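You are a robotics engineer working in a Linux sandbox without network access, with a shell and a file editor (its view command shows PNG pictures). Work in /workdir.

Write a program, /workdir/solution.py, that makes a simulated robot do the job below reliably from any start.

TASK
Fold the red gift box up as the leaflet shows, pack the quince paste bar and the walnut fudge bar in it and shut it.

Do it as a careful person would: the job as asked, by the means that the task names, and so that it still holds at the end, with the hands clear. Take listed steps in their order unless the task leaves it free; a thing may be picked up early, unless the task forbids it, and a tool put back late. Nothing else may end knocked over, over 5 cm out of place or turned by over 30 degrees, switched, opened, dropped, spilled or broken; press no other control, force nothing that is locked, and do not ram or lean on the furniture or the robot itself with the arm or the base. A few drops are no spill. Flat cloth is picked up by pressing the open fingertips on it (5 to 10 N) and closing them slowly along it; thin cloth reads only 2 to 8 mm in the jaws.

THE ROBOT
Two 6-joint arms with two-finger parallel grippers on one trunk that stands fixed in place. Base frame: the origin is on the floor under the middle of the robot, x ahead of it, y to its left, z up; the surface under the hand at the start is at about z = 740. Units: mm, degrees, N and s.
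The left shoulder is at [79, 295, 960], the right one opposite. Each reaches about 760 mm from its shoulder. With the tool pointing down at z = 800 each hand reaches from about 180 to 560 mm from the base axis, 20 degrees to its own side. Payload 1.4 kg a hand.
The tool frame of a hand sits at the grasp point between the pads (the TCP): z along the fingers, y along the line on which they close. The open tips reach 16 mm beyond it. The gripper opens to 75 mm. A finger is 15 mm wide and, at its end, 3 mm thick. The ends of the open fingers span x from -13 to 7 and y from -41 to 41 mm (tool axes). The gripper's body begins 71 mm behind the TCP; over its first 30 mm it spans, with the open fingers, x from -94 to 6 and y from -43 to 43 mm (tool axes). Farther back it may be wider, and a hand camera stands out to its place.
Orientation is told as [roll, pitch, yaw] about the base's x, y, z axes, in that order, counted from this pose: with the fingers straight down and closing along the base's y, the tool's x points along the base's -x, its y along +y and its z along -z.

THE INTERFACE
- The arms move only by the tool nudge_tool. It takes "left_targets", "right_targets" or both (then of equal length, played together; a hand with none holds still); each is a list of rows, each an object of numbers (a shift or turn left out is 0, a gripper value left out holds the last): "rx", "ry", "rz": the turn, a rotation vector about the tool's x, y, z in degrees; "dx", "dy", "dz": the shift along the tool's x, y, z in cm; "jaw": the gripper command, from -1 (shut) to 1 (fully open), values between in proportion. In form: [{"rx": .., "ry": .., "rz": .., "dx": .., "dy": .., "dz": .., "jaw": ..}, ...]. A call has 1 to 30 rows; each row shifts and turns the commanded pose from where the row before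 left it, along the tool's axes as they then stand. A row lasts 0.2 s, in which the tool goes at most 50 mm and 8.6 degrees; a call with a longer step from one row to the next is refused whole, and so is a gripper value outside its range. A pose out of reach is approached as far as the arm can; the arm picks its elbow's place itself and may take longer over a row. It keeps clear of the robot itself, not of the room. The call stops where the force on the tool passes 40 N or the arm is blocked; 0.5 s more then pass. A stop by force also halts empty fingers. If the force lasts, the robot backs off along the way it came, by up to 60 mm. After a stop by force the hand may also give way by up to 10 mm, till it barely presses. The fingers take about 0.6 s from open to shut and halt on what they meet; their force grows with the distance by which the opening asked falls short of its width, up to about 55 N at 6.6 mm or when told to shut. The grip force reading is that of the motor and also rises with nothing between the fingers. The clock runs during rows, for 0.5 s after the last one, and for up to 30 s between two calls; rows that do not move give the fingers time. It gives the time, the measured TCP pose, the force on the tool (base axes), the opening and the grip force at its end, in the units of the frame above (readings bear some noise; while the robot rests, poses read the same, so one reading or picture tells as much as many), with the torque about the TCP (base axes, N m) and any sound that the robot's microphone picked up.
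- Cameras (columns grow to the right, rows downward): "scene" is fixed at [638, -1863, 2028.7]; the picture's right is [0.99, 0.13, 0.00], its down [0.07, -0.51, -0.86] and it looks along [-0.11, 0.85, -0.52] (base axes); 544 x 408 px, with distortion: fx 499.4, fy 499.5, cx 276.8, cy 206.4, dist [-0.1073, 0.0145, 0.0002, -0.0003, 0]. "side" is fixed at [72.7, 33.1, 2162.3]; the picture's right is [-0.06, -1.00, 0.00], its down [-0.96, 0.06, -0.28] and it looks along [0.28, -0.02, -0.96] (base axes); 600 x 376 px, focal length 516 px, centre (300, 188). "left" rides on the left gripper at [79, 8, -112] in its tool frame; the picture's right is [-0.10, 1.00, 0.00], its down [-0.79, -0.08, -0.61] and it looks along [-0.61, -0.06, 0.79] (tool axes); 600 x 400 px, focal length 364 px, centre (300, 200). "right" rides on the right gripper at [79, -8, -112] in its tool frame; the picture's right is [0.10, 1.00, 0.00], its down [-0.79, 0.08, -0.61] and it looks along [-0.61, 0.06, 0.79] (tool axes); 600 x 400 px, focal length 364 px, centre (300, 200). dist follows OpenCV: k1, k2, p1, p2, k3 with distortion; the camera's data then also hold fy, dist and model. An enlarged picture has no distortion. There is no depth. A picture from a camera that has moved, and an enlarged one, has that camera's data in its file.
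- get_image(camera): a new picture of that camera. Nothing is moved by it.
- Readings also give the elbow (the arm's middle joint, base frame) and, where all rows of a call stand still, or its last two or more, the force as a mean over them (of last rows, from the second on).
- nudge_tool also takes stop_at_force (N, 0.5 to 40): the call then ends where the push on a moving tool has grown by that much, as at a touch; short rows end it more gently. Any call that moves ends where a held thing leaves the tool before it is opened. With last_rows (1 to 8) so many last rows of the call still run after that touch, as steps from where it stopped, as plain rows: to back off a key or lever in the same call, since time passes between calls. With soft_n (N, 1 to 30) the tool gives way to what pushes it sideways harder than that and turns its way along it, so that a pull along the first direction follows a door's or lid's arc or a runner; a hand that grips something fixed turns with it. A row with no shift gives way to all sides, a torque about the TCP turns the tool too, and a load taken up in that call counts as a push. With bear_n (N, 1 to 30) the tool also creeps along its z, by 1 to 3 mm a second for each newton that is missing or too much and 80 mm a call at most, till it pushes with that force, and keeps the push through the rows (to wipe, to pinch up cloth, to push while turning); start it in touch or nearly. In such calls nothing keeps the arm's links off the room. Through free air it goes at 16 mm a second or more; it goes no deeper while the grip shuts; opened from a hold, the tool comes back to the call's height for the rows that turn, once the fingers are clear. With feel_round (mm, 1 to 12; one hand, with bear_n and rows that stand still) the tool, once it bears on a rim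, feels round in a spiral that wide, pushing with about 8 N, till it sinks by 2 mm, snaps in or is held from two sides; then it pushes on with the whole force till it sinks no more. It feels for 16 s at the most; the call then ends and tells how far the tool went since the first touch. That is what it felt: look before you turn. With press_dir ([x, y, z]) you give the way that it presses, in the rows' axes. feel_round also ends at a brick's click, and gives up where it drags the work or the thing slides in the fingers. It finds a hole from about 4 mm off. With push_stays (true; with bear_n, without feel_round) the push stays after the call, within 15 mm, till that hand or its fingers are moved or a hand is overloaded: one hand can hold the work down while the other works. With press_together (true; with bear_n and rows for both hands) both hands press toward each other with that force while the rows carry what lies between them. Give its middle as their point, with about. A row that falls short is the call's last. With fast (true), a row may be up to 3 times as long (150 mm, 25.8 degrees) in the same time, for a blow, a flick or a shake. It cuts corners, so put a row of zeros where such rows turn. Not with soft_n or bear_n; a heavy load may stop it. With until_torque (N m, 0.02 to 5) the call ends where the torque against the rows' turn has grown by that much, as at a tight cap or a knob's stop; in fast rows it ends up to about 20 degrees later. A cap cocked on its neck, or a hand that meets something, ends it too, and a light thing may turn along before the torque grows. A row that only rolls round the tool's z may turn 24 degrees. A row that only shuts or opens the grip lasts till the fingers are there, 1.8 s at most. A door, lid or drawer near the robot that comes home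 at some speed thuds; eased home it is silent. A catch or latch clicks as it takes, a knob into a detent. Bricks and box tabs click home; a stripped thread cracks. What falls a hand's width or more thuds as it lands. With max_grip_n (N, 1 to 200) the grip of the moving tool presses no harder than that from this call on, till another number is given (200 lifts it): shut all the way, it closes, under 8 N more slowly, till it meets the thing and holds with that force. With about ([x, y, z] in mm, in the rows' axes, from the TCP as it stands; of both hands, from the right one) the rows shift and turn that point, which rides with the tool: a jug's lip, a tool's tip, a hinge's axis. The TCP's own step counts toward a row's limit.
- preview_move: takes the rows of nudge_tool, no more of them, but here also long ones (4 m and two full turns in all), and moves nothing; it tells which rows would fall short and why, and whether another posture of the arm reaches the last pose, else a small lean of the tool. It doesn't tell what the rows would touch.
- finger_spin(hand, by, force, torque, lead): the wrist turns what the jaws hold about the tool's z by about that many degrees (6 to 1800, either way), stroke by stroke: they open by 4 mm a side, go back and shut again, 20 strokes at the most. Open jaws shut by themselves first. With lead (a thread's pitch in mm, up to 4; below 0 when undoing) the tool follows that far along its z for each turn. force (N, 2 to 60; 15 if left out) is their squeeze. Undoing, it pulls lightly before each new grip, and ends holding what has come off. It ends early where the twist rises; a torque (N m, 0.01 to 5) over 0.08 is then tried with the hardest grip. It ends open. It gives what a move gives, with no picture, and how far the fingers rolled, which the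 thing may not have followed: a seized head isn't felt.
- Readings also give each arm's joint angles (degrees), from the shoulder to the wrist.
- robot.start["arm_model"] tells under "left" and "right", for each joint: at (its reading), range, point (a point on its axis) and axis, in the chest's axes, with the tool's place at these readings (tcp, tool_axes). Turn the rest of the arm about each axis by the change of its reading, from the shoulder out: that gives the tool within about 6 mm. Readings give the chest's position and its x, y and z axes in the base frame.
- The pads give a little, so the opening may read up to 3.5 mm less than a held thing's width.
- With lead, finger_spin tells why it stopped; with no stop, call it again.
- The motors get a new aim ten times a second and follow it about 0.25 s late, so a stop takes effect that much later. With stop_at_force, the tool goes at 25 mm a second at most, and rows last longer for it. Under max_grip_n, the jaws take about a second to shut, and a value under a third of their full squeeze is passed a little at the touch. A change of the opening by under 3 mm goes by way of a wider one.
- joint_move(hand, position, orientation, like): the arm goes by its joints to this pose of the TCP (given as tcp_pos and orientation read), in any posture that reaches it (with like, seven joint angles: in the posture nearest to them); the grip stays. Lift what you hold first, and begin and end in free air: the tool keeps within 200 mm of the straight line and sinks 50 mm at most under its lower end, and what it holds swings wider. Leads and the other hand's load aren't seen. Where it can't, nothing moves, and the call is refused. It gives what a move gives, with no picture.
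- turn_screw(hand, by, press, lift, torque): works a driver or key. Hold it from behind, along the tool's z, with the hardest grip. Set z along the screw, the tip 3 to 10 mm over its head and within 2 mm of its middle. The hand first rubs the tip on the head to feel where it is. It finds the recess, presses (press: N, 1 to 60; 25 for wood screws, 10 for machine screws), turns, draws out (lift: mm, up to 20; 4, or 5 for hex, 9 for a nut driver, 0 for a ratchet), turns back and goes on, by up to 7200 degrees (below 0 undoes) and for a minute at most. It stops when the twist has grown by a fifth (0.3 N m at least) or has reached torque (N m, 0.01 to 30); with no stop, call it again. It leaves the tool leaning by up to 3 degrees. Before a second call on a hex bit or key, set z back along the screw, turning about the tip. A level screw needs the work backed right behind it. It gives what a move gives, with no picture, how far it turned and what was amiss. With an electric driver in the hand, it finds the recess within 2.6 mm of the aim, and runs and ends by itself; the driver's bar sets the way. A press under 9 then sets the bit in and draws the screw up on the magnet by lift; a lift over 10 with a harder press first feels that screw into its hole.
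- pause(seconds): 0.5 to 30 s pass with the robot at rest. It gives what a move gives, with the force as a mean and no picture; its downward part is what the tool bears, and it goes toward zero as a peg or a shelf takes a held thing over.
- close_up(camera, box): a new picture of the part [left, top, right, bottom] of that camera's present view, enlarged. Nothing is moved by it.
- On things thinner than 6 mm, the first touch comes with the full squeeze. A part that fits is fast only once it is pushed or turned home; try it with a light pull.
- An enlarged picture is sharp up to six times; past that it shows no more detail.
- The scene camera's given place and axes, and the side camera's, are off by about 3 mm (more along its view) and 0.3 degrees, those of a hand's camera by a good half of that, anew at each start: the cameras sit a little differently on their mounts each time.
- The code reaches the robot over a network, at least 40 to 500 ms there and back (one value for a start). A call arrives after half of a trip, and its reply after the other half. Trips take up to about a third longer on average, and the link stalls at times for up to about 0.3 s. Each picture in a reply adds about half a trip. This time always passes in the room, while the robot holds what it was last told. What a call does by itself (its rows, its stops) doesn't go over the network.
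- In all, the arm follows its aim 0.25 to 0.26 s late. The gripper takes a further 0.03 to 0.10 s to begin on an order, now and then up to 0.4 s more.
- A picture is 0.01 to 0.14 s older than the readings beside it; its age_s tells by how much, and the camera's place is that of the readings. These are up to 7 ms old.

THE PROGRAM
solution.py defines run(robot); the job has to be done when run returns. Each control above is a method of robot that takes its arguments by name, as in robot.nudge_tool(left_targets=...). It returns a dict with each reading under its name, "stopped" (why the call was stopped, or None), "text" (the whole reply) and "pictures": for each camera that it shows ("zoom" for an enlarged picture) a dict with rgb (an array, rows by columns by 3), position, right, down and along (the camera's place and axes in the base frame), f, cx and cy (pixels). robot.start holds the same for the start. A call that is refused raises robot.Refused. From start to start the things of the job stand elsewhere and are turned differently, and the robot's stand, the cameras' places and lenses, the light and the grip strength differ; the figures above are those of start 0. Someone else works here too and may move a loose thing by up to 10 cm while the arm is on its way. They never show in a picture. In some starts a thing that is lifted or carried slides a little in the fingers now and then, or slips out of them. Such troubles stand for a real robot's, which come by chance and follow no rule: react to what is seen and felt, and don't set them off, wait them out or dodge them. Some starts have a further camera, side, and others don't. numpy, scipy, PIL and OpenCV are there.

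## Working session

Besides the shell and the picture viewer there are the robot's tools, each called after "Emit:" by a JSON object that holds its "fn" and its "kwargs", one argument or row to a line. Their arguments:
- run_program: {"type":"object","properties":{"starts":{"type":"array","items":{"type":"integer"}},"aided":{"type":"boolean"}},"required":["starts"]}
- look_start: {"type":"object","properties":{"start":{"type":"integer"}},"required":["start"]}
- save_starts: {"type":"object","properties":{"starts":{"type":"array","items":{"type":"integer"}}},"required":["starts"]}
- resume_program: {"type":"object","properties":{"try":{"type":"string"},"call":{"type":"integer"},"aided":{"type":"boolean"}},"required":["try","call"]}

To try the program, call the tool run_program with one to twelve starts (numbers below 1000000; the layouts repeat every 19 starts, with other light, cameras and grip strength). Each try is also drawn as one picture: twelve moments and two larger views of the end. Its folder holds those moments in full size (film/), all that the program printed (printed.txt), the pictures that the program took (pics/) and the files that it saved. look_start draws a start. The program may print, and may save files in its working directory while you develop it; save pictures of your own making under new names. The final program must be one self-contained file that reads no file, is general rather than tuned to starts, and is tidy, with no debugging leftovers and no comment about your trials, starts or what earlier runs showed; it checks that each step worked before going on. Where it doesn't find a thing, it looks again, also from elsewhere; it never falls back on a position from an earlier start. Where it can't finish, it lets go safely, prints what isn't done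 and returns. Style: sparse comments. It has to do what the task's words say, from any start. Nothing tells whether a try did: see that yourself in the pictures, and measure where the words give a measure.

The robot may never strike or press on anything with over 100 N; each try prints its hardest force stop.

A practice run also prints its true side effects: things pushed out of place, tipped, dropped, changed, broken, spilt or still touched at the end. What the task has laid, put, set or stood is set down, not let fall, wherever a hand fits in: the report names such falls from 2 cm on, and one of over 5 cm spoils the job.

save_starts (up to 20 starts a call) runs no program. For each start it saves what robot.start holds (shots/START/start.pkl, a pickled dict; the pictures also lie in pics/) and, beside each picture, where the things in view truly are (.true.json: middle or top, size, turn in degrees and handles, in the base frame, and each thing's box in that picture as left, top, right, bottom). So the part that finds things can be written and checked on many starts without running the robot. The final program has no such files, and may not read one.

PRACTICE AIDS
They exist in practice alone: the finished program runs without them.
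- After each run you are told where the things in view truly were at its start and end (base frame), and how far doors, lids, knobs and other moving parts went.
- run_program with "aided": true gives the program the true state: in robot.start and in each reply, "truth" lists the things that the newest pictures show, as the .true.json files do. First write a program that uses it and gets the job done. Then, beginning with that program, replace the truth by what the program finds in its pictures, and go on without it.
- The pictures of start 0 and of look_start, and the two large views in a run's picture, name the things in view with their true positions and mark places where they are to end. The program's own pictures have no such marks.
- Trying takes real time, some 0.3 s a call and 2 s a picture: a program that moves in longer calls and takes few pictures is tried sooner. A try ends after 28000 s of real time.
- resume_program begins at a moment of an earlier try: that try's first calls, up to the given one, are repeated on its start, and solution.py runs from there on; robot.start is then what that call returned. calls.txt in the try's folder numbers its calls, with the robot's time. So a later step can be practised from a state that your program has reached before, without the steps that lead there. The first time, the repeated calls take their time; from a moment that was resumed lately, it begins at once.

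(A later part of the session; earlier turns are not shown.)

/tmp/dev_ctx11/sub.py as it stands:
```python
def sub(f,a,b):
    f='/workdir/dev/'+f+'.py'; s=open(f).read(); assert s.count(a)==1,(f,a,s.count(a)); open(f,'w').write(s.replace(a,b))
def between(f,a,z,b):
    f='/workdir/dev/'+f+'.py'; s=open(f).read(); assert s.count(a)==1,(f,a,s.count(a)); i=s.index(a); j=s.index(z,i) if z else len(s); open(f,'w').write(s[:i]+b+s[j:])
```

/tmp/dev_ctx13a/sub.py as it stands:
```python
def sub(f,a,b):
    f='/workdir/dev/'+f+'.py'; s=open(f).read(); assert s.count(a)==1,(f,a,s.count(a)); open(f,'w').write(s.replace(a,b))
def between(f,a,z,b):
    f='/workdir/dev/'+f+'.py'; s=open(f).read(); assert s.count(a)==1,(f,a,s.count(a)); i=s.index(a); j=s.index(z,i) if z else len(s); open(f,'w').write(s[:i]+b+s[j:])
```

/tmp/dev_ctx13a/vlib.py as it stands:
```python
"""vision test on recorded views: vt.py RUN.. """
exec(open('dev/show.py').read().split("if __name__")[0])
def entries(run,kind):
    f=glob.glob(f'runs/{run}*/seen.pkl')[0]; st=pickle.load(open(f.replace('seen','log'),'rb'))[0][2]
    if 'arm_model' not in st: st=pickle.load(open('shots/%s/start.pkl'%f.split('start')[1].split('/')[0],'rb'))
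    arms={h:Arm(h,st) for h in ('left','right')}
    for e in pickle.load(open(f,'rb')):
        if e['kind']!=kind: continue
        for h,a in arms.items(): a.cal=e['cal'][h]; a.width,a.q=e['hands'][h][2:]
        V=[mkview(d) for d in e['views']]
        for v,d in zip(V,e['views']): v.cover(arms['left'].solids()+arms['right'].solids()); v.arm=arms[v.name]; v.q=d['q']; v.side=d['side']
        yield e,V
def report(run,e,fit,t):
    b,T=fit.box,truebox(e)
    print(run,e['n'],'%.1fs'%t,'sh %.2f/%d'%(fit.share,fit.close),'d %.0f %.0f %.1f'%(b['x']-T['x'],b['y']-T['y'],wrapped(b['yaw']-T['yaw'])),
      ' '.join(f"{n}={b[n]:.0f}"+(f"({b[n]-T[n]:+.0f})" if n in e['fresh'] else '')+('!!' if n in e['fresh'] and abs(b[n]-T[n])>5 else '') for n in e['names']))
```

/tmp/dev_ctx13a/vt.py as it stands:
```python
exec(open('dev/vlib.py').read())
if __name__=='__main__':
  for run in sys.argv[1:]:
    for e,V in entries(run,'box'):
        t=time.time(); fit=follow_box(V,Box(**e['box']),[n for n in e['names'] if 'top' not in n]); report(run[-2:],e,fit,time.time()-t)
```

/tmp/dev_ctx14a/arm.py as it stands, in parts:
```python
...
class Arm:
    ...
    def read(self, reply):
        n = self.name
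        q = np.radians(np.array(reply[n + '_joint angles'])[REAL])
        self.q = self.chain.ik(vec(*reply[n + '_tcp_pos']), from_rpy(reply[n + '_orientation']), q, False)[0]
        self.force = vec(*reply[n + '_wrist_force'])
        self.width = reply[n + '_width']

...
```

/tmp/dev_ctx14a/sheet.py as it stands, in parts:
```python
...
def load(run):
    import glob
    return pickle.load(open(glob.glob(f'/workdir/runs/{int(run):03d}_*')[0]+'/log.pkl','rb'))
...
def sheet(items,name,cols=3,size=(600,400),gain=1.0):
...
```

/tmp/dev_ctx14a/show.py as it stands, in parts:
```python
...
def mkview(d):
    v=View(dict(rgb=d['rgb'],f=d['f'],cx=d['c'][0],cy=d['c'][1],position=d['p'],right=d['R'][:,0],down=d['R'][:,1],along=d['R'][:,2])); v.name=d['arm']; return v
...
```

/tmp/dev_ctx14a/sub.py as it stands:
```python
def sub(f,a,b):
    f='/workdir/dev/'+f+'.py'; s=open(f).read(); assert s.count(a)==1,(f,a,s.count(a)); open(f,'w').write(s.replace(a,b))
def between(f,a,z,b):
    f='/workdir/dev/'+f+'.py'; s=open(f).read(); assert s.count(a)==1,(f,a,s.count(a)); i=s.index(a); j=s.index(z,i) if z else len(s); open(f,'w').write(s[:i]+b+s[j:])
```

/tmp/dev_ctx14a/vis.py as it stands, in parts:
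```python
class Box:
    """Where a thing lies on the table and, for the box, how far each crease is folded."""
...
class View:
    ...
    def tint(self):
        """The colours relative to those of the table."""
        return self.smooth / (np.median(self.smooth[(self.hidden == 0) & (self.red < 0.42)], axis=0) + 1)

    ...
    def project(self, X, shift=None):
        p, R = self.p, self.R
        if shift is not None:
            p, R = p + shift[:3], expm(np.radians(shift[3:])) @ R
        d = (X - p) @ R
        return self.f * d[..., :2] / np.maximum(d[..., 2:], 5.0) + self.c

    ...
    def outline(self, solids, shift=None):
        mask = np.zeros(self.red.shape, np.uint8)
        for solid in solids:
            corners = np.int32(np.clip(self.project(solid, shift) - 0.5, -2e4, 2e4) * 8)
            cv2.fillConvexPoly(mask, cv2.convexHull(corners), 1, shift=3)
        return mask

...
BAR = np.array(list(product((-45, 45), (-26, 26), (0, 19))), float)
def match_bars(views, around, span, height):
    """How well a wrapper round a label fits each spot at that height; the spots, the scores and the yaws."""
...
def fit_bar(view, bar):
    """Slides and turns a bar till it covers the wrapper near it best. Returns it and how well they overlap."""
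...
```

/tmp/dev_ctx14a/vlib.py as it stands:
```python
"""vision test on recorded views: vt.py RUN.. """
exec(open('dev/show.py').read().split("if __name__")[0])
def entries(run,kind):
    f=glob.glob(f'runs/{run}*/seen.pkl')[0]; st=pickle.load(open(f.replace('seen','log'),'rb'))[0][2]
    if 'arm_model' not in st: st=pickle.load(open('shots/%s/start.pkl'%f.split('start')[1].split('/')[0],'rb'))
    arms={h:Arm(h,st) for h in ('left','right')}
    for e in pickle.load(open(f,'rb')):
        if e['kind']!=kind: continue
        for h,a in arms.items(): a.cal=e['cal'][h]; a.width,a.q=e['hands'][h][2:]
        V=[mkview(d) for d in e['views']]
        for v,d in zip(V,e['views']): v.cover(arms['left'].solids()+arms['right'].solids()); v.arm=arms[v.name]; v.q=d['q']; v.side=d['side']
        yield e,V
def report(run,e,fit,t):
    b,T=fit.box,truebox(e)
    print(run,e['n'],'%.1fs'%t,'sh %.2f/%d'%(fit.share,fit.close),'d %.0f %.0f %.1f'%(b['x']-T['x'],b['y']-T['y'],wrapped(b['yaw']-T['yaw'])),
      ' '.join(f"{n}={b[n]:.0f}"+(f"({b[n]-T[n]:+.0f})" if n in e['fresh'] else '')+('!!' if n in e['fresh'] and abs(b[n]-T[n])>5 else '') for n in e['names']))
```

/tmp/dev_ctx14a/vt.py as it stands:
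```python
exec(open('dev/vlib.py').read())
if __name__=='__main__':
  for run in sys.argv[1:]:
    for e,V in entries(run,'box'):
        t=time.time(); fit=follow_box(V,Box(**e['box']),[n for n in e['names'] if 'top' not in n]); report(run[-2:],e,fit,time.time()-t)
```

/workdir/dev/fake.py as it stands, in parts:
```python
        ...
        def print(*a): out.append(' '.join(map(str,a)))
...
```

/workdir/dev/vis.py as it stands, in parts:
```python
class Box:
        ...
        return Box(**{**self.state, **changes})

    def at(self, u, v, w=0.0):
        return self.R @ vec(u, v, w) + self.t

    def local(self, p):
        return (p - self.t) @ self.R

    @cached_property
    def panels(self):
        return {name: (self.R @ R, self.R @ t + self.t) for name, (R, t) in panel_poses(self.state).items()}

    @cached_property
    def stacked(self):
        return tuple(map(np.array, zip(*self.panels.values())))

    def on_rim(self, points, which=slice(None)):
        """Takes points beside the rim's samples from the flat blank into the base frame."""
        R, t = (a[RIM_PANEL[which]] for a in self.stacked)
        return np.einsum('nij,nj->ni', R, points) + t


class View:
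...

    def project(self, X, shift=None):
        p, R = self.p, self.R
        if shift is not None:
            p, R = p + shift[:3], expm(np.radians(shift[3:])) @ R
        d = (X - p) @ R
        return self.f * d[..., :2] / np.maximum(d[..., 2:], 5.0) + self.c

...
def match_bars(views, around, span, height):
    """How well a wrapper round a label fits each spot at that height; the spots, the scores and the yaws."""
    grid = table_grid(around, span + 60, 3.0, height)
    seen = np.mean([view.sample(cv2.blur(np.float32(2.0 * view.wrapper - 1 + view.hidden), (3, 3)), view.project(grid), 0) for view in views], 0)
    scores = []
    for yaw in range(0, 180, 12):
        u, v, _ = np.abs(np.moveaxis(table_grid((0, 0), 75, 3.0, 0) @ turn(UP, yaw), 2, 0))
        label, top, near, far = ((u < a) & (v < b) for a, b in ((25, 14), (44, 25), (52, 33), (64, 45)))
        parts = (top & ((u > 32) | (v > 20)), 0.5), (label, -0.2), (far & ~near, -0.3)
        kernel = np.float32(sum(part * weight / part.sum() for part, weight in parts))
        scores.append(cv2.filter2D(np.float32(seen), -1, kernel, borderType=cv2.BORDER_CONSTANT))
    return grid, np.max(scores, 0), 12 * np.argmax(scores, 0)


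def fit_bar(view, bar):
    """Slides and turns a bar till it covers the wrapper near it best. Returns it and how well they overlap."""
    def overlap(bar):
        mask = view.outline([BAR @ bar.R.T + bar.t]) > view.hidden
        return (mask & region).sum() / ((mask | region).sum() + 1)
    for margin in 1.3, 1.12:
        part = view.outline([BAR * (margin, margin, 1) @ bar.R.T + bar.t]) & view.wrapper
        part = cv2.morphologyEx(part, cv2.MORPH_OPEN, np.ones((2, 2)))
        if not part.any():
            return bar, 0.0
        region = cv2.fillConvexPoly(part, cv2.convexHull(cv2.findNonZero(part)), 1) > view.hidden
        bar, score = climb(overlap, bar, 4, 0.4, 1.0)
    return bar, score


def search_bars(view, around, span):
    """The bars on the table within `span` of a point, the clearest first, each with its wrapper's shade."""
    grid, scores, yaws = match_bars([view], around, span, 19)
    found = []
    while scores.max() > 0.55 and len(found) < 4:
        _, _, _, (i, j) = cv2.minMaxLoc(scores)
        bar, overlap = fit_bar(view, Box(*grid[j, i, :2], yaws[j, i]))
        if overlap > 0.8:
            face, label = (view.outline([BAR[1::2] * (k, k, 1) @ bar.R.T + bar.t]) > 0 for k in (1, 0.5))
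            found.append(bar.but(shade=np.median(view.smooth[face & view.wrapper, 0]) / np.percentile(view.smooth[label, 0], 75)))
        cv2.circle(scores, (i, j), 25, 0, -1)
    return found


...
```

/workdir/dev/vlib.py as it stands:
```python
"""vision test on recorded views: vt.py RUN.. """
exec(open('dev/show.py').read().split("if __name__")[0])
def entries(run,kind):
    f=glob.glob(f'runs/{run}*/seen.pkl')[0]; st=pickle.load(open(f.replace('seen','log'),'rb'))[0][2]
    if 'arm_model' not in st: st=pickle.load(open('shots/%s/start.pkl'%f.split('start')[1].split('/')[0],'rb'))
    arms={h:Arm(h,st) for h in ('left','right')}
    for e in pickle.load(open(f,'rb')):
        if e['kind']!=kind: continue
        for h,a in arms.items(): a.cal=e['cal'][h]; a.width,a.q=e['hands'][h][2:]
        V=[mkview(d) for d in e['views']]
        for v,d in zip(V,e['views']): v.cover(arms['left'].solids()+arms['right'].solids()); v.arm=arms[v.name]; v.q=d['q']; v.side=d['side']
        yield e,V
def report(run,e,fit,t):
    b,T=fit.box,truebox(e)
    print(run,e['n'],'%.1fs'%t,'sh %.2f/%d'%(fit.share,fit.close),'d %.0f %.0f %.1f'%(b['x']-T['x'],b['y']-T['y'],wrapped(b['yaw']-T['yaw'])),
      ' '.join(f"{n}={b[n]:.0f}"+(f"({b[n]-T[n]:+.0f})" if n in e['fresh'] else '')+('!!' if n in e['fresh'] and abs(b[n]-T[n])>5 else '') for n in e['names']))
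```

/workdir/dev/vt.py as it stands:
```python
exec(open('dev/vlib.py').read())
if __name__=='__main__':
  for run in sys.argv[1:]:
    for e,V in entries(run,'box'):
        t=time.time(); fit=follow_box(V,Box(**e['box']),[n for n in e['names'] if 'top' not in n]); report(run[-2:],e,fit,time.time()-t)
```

```bash
cd /workdir; cat > dev/t58.py <<'P'
exec(open('dev/vlib.py').read())
D=pickle.load(open('/tmp/bars.pkl','rb'))
def mask(v,s,h):
    r,g,b=np.moveaxis(v.tint,2,0); return (r-b>s*(r+.1))&(g-b>h*(r-b))&(g>.38*r)&(v.hidden==0)
for run,n,name,d,st in D:
    v=mkview(d); v.hidden=d['hidden']; b=Box(**st); out=[]; ref=None
    for m in (v.wrapper,mask(v,.22,.27),mask(v,.18,.25)):
        v.__dict__['wrapper']=m
        grid,scores,yaws=match_bars([v],b.t,110,19); _,top,_,(i,j)=cv2.minMaxLoc(scores)
        bar,ov=fit_bar(v,Box(*grid[j,i,:2],yaws[j,i])); ref=ref or bar
        face,label=(v.outline([BAR[1::2]*(k,k,1)@bar.R.T+bar.t])>0 for k in (1,.5))
        sh=np.median(v.smooth[face&m,0])/np.percentile(v.smooth[label,0],75) if (face&m).any() else 0
        out.append('%.2f %.2f d%.1f sh%.2f'%(top,ov,np.linalg.norm(bar.t-ref.t),sh))
    print(run[:3],run[9:],n,name[0],'h%.0f'%(v.p[2]-740),' | '.join(out))
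P
python3 dev/t58.py 2>&1 | cut -c1-130
```

```text
083 14 28 q h185 0.93 0.98 d0.0 sh0.84 | 0.96 0.98 d0.7 sh0.84 | 0.96 0.96 d0.7 sh0.84
083 14 35 q h201 0.79 0.94 d0.0 sh0.81 | 0.80 0.91 d0.7 sh0.81 | 0.80 0.91 d1.0 sh0.81
083 14 38 w h189 0.83 0.94 d0.0 sh0.44 | 0.88 0.94 d1.5 sh0.44 | 0.89 0.94 d2.0 sh0.44
083 14 45 w h210 0.70 0.98 d0.0 sh0.51 | 0.74 0.94 d2.1 sh0.53 | 0.75 0.93 d2.1 sh0.53
083 14 205 q h186 0.93 0.95 d0.0 sh0.82 | 0.96 0.89 d1.8 sh0.82 | 0.96 0.89 d1.4 sh0.82
083 14 220 q h185 0.66 0.93 d0.0 sh0.81 | 0.68 0.92 d0.7 sh0.81 | 0.67 0.92 d1.6 sh0.81
083 14 222 q h186 0.92 0.97 d0.0 sh0.83 | 0.96 0.92 d0.5 sh0.84 | 0.96 0.91 d2.8 sh0.83
083 14 238 w h189 0.86 0.97 d0.0 sh0.51 | 0.89 0.93 d0.5 sh0.52 | 0.90 0.91 d1.0 sh0.52
083 21 30 q h185 0.92 0.91 d0.0 sh0.81 | 0.92 0.88 d2.5 sh0.80 | 0.92 0.88 d2.5 sh0.80
083 21 37 q h205 0.69 0.98 d0.0 sh0.80 | 0.70 0.93 d0.5 sh0.80 | 0.70 0.92 d1.1 sh0.81
083 21 209 q h188 0.95 0.97 d0.0 sh0.82 | 0.96 0.91 d1.1 sh0.82 | 0.95 0.92 d0.7 sh0.82
083 21 230 q h184 0.16 0.00 d0.0 sh0.00 | 0.16 0.00 d0.0 sh0.00 | 0.16 0.00 d0.0 sh0.00
083 21 232 q h205 0.77 0.82 d0.0 sh0.63 | 0.86 0.82 d0.0 sh0.66 | 0.87 0.82 d0.0 sh0.68
083 21 234 q h145 0.52 0.46 d0.0 sh0.59 | 0.54 0.46 d0.0 sh0.63 | 0.55 0.46 d0.0 sh0.65
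083 21 248 w h185 0.23 0.23 d0.0 sh0.63 | 0.28 0.78 d231.5 sh0.82 | 0.29 0.91 d226.3 sh0.87
083 21 263 w h164 0.23 0.25 d0.0 sh0.54 | 0.32 0.34 d191.0 sh1.06 | 0.29 0.35 d195.6 sh1.18
083 21 278 w h166 0.21 0.63 d0.0 sh0.80 | 0.30 0.34 d58.5 sh1.09 | 0.30 0.36 d54.7 sh1.19
083 21 293 w h164 0.22 0.18 d0.0 sh0.49 | 0.31 0.33 d199.8 sh1.03 | 0.30 0.36 d212.1 sh1.23
083 25 28 w h191 0.88 0.95 d0.0 sh0.45 | 0.92 0.91 d0.7 sh0.45 | 0.93 0.90 d1.1 sh0.45
083 25 35 w h208 0.67 0.99 d0.0 sh0.46 | 0.70 0.97 d0.5 sh0.46 | 0.70 0.96 d0.5 sh0.47
083 25 196 q h188 0.83 0.94 d0.0 sh0.80 | 0.83 0.93 d1.0 sh0.80 | 0.83 0.93 d1.1 sh0.81
083 25 200 q h154 0.89 0.95 d0.0 sh0.77 | 0.88 0.90 d2.9 sh0.75 | 0.88 0.89 d3.6 sh0.75
083 25 202 q h159 0.92 0.91 d0.0 sh0.81 | 0.91 0.89 d3.2 sh0.80 | 0.91 0.86 d2.2 sh0.80
083 25 223 q h157 0.15 0.00 d0.0 sh0.00 | 0.15 0.00 d0.0 sh0.00 | 0.15 0.00 d0.0 sh0.00
083 25 225 q h183 0.93 0.87 d0.0 sh0.88 | 0.69 0.84 d8.5 sh0.84 | 0.59 0.86 d11.7 sh0.83
083 25 242 q h193 0.55 0.97 d0.0 sh0.84 | 0.49 0.90 d2.5 sh0.82 | 0.48 0.90 d3.6 sh0.82
083 26 30 w h191 0.82 0.94 d0.0 sh0.50 | 0.91 0.97 d0.5 sh0.51 | 0.92 0.98 d0.5 sh0.51
083 26 37 w h206 0.61 0.94 d0.0 sh0.51 | 0.70 0.99 d1.4 sh0.54 | 0.71 0.99 d1.4 sh0.54
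083 26 216 q h187 0.91 0.98 d0.0 sh0.81 | 0.95 0.93 d0.0 sh0.81 | 0.96 0.91 d1.1 sh0.81
083 26 232 w h183 0.83 0.93 d0.0 sh0.55 | 0.90 0.97 d0.5 sh0.57 | 0.92 0.97 d1.0 sh0.58
083 27 199 q h187 0.90 0.96 d0.0 sh0.82 | 0.94 0.98 d0.7 sh0.82 | 0.95 0.98 d1.1 sh0.82
083 27 214 w h206 0.70 0.96 d0.0 sh0.49 | 0.86 0.91 d0.5 sh0.51 | 0.87 0.90 d1.0 sh0.51
083 27 229 w h206 0.83 0.95 d0.0 sh0.48 | 0.92 0.93 d0.5 sh0.49 | 0.92 0.92 d0.5 sh0.49
084 20 33 w h186 0.64 0.92 d0.0 sh0.46 | 0.89 0.94 d1.6 sh0.47 | 0.90 0.94 d2.5 sh0.46
084 20 36 w h132 0.69 0.94 d0.0 sh0.43 | 0.83 0.93 d5.2 sh0.44 | 0.84 0.92 d5.2 sh0.44
084 20 43 w h184 0.51 0.91 d0.0 sh0.56 | 0.52 0.91 d1.1 sh0.58 | 0.51 0.92 d0.5 sh0.60
084 20 46 w h296 0.87 0.94 d0.0 sh0.49 | 0.92 0.96 d1.1 sh0.49 | 0.94 0.96 d1.1 sh0.50
084 20 282 q h184 0.92 0.99 d0.0 sh0.82 | 0.94 0.97 d0.5 sh0.82 | 0.94 0.96 d0.7 sh0.82
084 20 285 q h139 0.91 0.98 d0.0 sh0.84 | 0.92 0.97 d0.5 sh0.84 | 0.92 0.96 d0.5 sh0.84
084 20 300 w h181 0.88 0.94 d0.0 sh0.59 | 0.92 0.96 d1.4 sh0.60 | 0.94 0.95 d1.4 sh0.60
084 20 303 w h136 0.81 0.94 d0.0 sh0.66 | 0.86 0.96 d1.0 sh0.64 | 0.87 0.95 d1.5 sh0.64
084 37 42 q h277 0.96 0.94 d0.0 sh0.83 | 0.97 0.91 d0.5 sh0.83 | 0.97 0.91 d0.5 sh0.83
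084 37 46 q h203 0.86 0.94 d0.0 sh0.84 | 0.90 0.96 d0.0 sh0.84 | 0.91 0.96 d0.5 sh0.84
084 37 48 q h281 0.86 0.94 d0.0 sh0.83 | 0.96 0.91 d1.4 sh0.83 | 0.97 0.90 d1.4 sh0.83
084 37 52 q h205 0.83 0.89 d0.0 sh0.85 | 0.86 0.89 d2.5 sh0.85 | 0.85 0.89 d3.5 sh0.85
084 37 54 q h281 0.90 0.94 d0.0 sh0.83 | 0.98 0.90 d0.5 sh0.83 | 0.97 0.90 d1.0 sh0.83
084 37 58 q h204 0.91 0.94 d0.0 sh0.84 | 0.94 0.97 d1.1 sh0.84 | 0.94 0.96 d1.0 sh0.84
084 37 75 w h181 0.92 0.94 d0.0 sh0.48 | 0.95 0.96 d1.8 sh0.49 | 0.95 0.96 d2.8 sh0.49
084 37 78 w h138 0.86 0.94 d0.0 sh0.44 | 0.89 0.96 d1.6 sh0.45 | 0.89 0.96 d2.8 sh0.46
084 37 85 w h186 0.56 0.92 d0.0 sh0.58 | 0.56 0.92 d0.0 sh0.60 | 0.55 0.92 d0.5 sh0.61
085 22 33 q h183 0.94 0.94 d0.0 sh0.83 | 0.97 0.97 d1.0 sh0.83 | 0.97 0.96 d0.5 sh0.83
085 22 36 q h140 0.84 0.94 d0.0 sh0.86 | 0.88 0.97 d1.0 sh0.85 | 0.89 0.97 d1.0 sh0.85
085 22 43 q h188 0.89 0.97 d0.0 sh0.84 | 0.95 0.93 d0.5 sh0.84 | 0.95 0.92 d0.5 sh0.84
085 23 33 q h184 0.90 0.94 d0.0 sh0.82 | 0.92 0.92 d4.5 sh0.82 | 0.92 0.91 d5.5 sh0.82
085 23 36 q h136 0.75 0.94 d0.0 sh0.75 | 0.86 0.92 d7.5 sh0.75 | 0.87 0.93 d8.0 sh0.75
085 23 43 q h187 0.88 0.97 d0.0 sh0.85 | 0.93 0.96 d0.7 sh0.85 | 0.94 0.94 d0.7 sh0.85
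085 23 220 q h183 0.88 0.97 d0.0 sh0.84 | 0.93 0.95 d0.7 sh0.84 | 0.94 0.93 d1.0 sh0.84
085 23 223 q h138 0.82 0.98 d0.0 sh0.88 | 0.85 0.95 d0.0 sh0.88 | 0.88 0.94 d0.5 sh0.88
085 23 238 w h184 0.32 0.62 d0.0 sh0.42 | 0.87 0.93 d2.1 sh0.54 | 0.88 0.94 d2.7 sh0.53
085 23 241 w h299 0.86 0.92 d0.0 sh0.51 | 0.93 0.95 d1.6 sh0.51 | 0.95 0.95 d1.8 sh0.52
085 23 243 w h185 0.30 0.66 d0.0 sh0.42 | 0.89 0.93 d1.6 sh0.52 | 0.91 0.93 d1.6 sh0.53
085 23 246 w h298 0.88 0.92 d0.0 sh0.51 | 0.94 0.95 d1.1 sh0.52 | 0.95 0.95 d2.1 sh0.52
085 23 248 w h185 0.31 0.64 d0.0 sh0.43 | 0.89 0.94 d2.1 sh0.53 | 0.91 0.94 d2.1 sh0.53
085 23 251 w h299 0.86 0.91 d0.0 sh0.51 | 0.93 0.95 d1.0 sh0.51 | 0.94 0.95 d1.0 sh0.51
085 24 36 q h182 0.94 0.97 d0.0 sh0.82 | 0.95 0.89 d3.6 sh0.83 | 0.95 0.88 d5.2 sh0.82
085 24 39 q h137 0.88 0.96 d0.0 sh0.84 | 0.89 0.86 d4.5 sh0.89 | 0.87 0.85 d6.8 sh0.90
085 24 46 q h186 0.81 0.95 d0.0 sh0.83 | 0.91 0.96 d0.7 sh0.83 | 0.93 0.96 d1.1 sh0.83
085 24 237 q h181 0.83 0.95 d0.0 sh0.83 | 0.90 0.96 d0.7 sh0.83 | 0.92 0.96 d0.7 sh0.83
085 24 240 q h139 0.73 0.94 d0.0 sh0.83 | 0.79 0.98 d1.6 sh0.83 | 0.81 0.98 d1.6 sh0.83
085 24 255 w h182 0.86 0.95 d0.0 sh0.45 | 0.95 0.94 d0.5 sh0.46 | 0.96 0.93 d1.0 sh0.47
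085 24 258 w h139 0.83 0.97 d0.0 sh0.72 | 0.88 0.95 d0.5 sh0.72 | 0.88 0.94 d1.0 sh0.72
085 28 65 w h183 0.44 0.88 d0.0 sh0.45 | 0.85 0.95 d2.5 sh0.47 | 0.86 0.95 d2.5 sh0.47
085 28 68 w h341 0.90 0.92 d0.0 sh0.49 | 0.95 0.96 d0.5 sh0.49 | 0.96 0.97 d0.5 sh0.49
085 28 71 w h186 0.42 0.84 d0.0 sh0.45 | 0.86 0.95 d3.0 sh0.48 | 0.87 0.95 d3.0 sh0.48
085 28 74 w h341 0.87 0.92 d0.0 sh0.49 | 0.92 0.95 d1.4 sh0.49 | 0.93 0.96 d1.4 sh0.49
085 28 77 w h185 0.45 0.89 d0.0 sh0.45 | 0.86 0.95 d2.5 sh0.47 | 0.86 0.95 d3.5 sh0.47
085 28 80 w h341 0.90 0.92 d0.0 sh0.48 | 0.95 0.95 d2.2 sh0.49 | 0.96 0.97 d2.2 sh0.49
085 30 36 q h182 0.93 0.90 d0.0 sh0.79 | 0.93 0.89 d3.5 sh0.78 | 0.93 0.88 d5.0 sh0.77
085 30 39 q h136 0.88 0.90 d0.0 sh0.76 | 0.86 0.87 d4.0 sh0.81 | 0.85 0.89 d5.5 sh0.82
085 30 46 q h187 0.92 0.98 d0.0 sh0.83 | 0.95 0.93 d0.7 sh0.83 | 0.96 0.91 d0.7 sh0.83
085 30 52 w h180 0.40 0.94 d0.0 sh0.35 | 0.87 0.93 d2.0 sh0.46 | 0.88 0.93 d2.5 sh0.46
085 30 55 w h340 0.94 0.93 d0.0 sh0.47 | 0.97 0.96 d1.0 sh0.47 | 0.98 0.97 d1.0 sh0.47
085 30 57 w h182 0.36 0.94 d0.0 sh0.35 | 0.87 0.93 d1.5 sh0.46 | 0.88 0.93 d2.0 sh0.46
085 30 60 w h338 0.92 0.93 d0.0 sh0.47 | 0.96 0.96 d0.5 sh0.47 | 0.97 0.96 d0.5 sh0.48
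085 30 62 w h182 0.39 0.93 d0.0 sh0.35 | 0.87 0.93 d2.0 sh0.45 | 0.88 0.93 d2.5 sh0.45
085 30 65 w h339 0.94 0.93 d0.0 sh0.47 | 0.97 0.95 d1.0 sh0.47 | 0.98 0.96 d0.0 sh0.47
085 32 36 w h182 0.90 0.94 d0.0 sh0.57 | 0.96 0.97 d0.5 sh0.56 | 0.97 0.97 d0.5 sh0.56
085 32 39 w h139 0.76 0.94 d0.0 sh0.53 | 0.86 0.97 d0.0 sh0.53 | 0.88 0.98 d0.5 sh0.53
085 32 46 w h187 0.88 0.96 d0.0 sh0.52 | 0.92 0.98 d0.5 sh0.53 | 0.94 0.97 d0.5 sh0.53
085 32 247 q h183 0.91 0.98 d0.0 sh0.81 | 0.95 0.95 d0.5 sh0.81 | 0.95 0.94 d0.5 sh0.81
085 32 249 q h135 0.83 0.99 d0.0 sh0.82 | 0.87 0.96 d0.5 sh0.82 | 0.89 0.94 d0.5 sh0.82
085 32 264 w h182 0.86 0.95 d0.0 sh0.51 | 0.91 0.98 d0.5 sh0.52 | 0.92 0.97 d0.5 sh0.52
085 32 267 w h137 0.79 0.96 d0.0 sh0.66 | 0.83 0.98 d1.1 sh0.65 | 0.84 0.98 d1.5 sh0.63
085 34 39 w h123 0.78 0.96 d0.0 sh0.48 | 0.85 0.95 d1.5 sh0.49 | 0.87 0.94 d1.5 sh0.49
085 34 42 w h91 0.35 0.55 d0.0 sh0.46 | 0.39 0.95 d17.0 sh0.48 | 0.39 0.95 d17.0 sh0.48
085 34 45 w h236 0.87 0.92 d0.0 sh0.52 | 0.91 0.97 d2.7 sh0.52 | 0.91 0.98 d2.7 sh0.52
085 34 48 w h182 0.92 0.97 d0.0 sh0.48 | 0.95 0.94 d1.1 sh0.48 | 0.95 0.92 d1.6 sh0.48
085 34 51 w h134 0.87 0.96 d0.0 sh0.61 | 0.90 0.96 d1.0 sh0.61 | 0.91 0.94 d1.5 sh0.61
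085 34 58 w h183 0.94 0.96 d0.0 sh0.56 | 0.97 0.97 d0.0 sh0.56 | 0.97 0.95 d0.5 sh0.56
085 34 256 q h183 0.92 0.92 d0.0 sh0.82 | 0.89 0.87 d2.7 sh0.82 | 0.89 0.86 d4.6 sh0.82
085 34 259 q h134 0.83 0.93 d0.0 sh0.96 | 0.82 0.89 d2.2 sh0.95 | 0.81 0.89 d2.5 sh0.95
085 56 42 q h225 0.92 0.97 d0.0 sh0.81 | 0.94 0.94 d0.0 sh0.81 | 0.93 0.93 d0.0 sh0.81
085 56 45 q h178 0.92 0.98 d0.0 sh0.83 | 0.96 0.94 d0.5 sh0.83 | 0.95 0.94 d0.5 sh0.83
085 56 52 q h232 0.89 0.97 d0.0 sh0.83 | 0.96 0.93 d0.5 sh0.84 | 0.96 0.91 d0.5 sh0.84
085 56 58 w h179 0.90 0.93 d0.0 sh0.47 | 0.96 0.96 d0.5 sh0.48 | 0.97 0.97 d0.5 sh0.48
085 56 61 w h139 0.82 0.95 d0.0 sh0.50 | 0.86 0.97 d0.7 sh0.50 | 0.87 0.97 d1.0 sh0.50
085 56 68 w h184 0.89 0.95 d0.0 sh0.48 | 0.93 0.97 d0.5 sh0.49 | 0.94 0.97 d1.0 sh0.49
085 56 241 q h189 0.89 0.97 d0.0 sh0.85 | 0.95 0.95 d1.0 sh0.85 | 0.96 0.93 d1.0 sh0.85
085 56 244 q h141 0.57 0.95 d0.0 sh0.80 | 0.64 0.96 d0.7 sh0.80 | 0.65 0.98 d0.5 sh0.81
085 56 247 q h211 0.86 0.97 d0.0 sh0.82 | 0.95 0.96 d0.7 sh0.83 | 0.95 0.95 d1.1 sh0.83
085 56 264 w h177 0.89 0.94 d0.0 sh0.50 | 0.93 0.97 d0.0 sh0.50 | 0.94 0.97 d0.5 sh0.50
085 56 267 w h139 0.79 0.96 d0.0 sh0.53 | 0.82 0.97 d0.7 sh0.53 | 0.83 0.97 d2.7 sh0.54
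```

```bash
cd /workdir; python3 - <<'P'
import sys; sys.path.insert(0,'/workdir/dev')
from sub import *
between('vis',"    @cached_property\n    def tint(self):","    def project(self","""    @cached_property
    def wrapper(self):
        \"\"\"How deep an orange or brown each pixel is, beside the table's colour; 0 if it is neither.\"\"\"
        r, g, b = np.moveaxis(self.smooth / (np.median(self.smooth[(self.hidden == 0) & (self.red < 0.42)], axis=0) + 1), 2, 0)
        depth = (r - b) / (r + 0.1)
        return depth * ((depth > 0.2) & (g - b > 0.27 * (r - b)) & (g > 0.38 * r) & (self.hidden == 0))

""")
sub('vis',"np.float32(2.0 * view.wrapper - 1 + view.hidden)","np.float32(2.0 * (view.wrapper > 0) - 1 + view.hidden)")
sub('vis',"""        part = view.outline([BAR * (margin, margin, 1) @ bar.R.T + bar.t]) & view.wrapper
        part = cv2.morphologyEx(part, cv2.MORPH_OPEN, np.ones((2, 2)))
        if not part.any():
            return bar, 0.0
""","""        part = view.outline([BAR * (margin, margin, 1) @ bar.R.T + bar.t]) * view.wrapper
        # A bright wrapper tints its own shadow.
        part = cv2.morphologyEx(np.uint8(part > 0.55 * (part ** 2).sum() / (part.sum() + 1)), cv2.MORPH_OPEN, np.ones((2, 2)))
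        if not part.any():
            return bar, 0.0
""")
sub('vis',"view.smooth[face & view.wrapper, 0]","view.smooth[face & (view.wrapper > 0), 0]")
P
grep -n 'tint' dev/{vis,job,job2,job3,arm}.py
cat > dev/t58.py <<'P'
exec(open('dev/vlib.py').read())
D=pickle.load(open('/tmp/bars.pkl','rb')); ims=[]; S=[]
for run,n,name,d,st in D:
    v=mkview(d); v.hidden=d['hidden']; b=Box(**st)
    grid,scores,yaws=match_bars([v],b.t,110,19); _,top,_,(i,j)=cv2.minMaxLoc(scores)
    bar,ov=fit_bar(v,Box(*grid[j,i,:2],yaws[j,i]))
    if top<.7 or ov<.9: print(run[:3],run[9:],n,name[0],'h%.0f'%(v.p[2]-740),'%.2f %.2f'%(top,ov))
    if (run[9:],n) in (('23',36),('24',39),('20',36),('23',238),('30',39),('34',42),('56',244),('28',65),('20',43)):
        im=v.rgb.copy(); X=v.project(BAR@bar.R.T+bar.t); cv2.polylines(im,[np.int32(cv2.convexHull(np.float32(X))*8-4)],True,(0,255,0),1,cv2.LINE_AA,3); ims.append(im[:260,100:500])
sheet(ims,3,'/tmp/v.png')
P
python3 dev/t58.py
```

```text
dev/vis.py:276:        # A bright wrapper tints its own shadow.
083 14 220 q h185 0.68 0.94
083 21 230 q h184 0.16 0.00
083 21 232 q h205 0.87 0.82
083 21 234 q h145 0.54 0.46
083 21 248 w h185 0.30 0.69
083 21 263 w h164 0.29 0.21
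083 21 278 w h166 0.29 0.19
083 21 293 w h164 0.30 0.18
083 25 35 w h208 0.70 0.98
083 25 223 q h157 0.15 0.00
083 25 225 q h183 0.66 0.88
083 25 242 q h193 0.48 0.96
084 20 43 w h184 0.50 0.93
084 37 52 q h205 0.85 0.89
084 37 85 w h186 0.56 0.92
085 34 42 w h91 0.39 0.96
085 56 244 q h141 0.64 0.95
```

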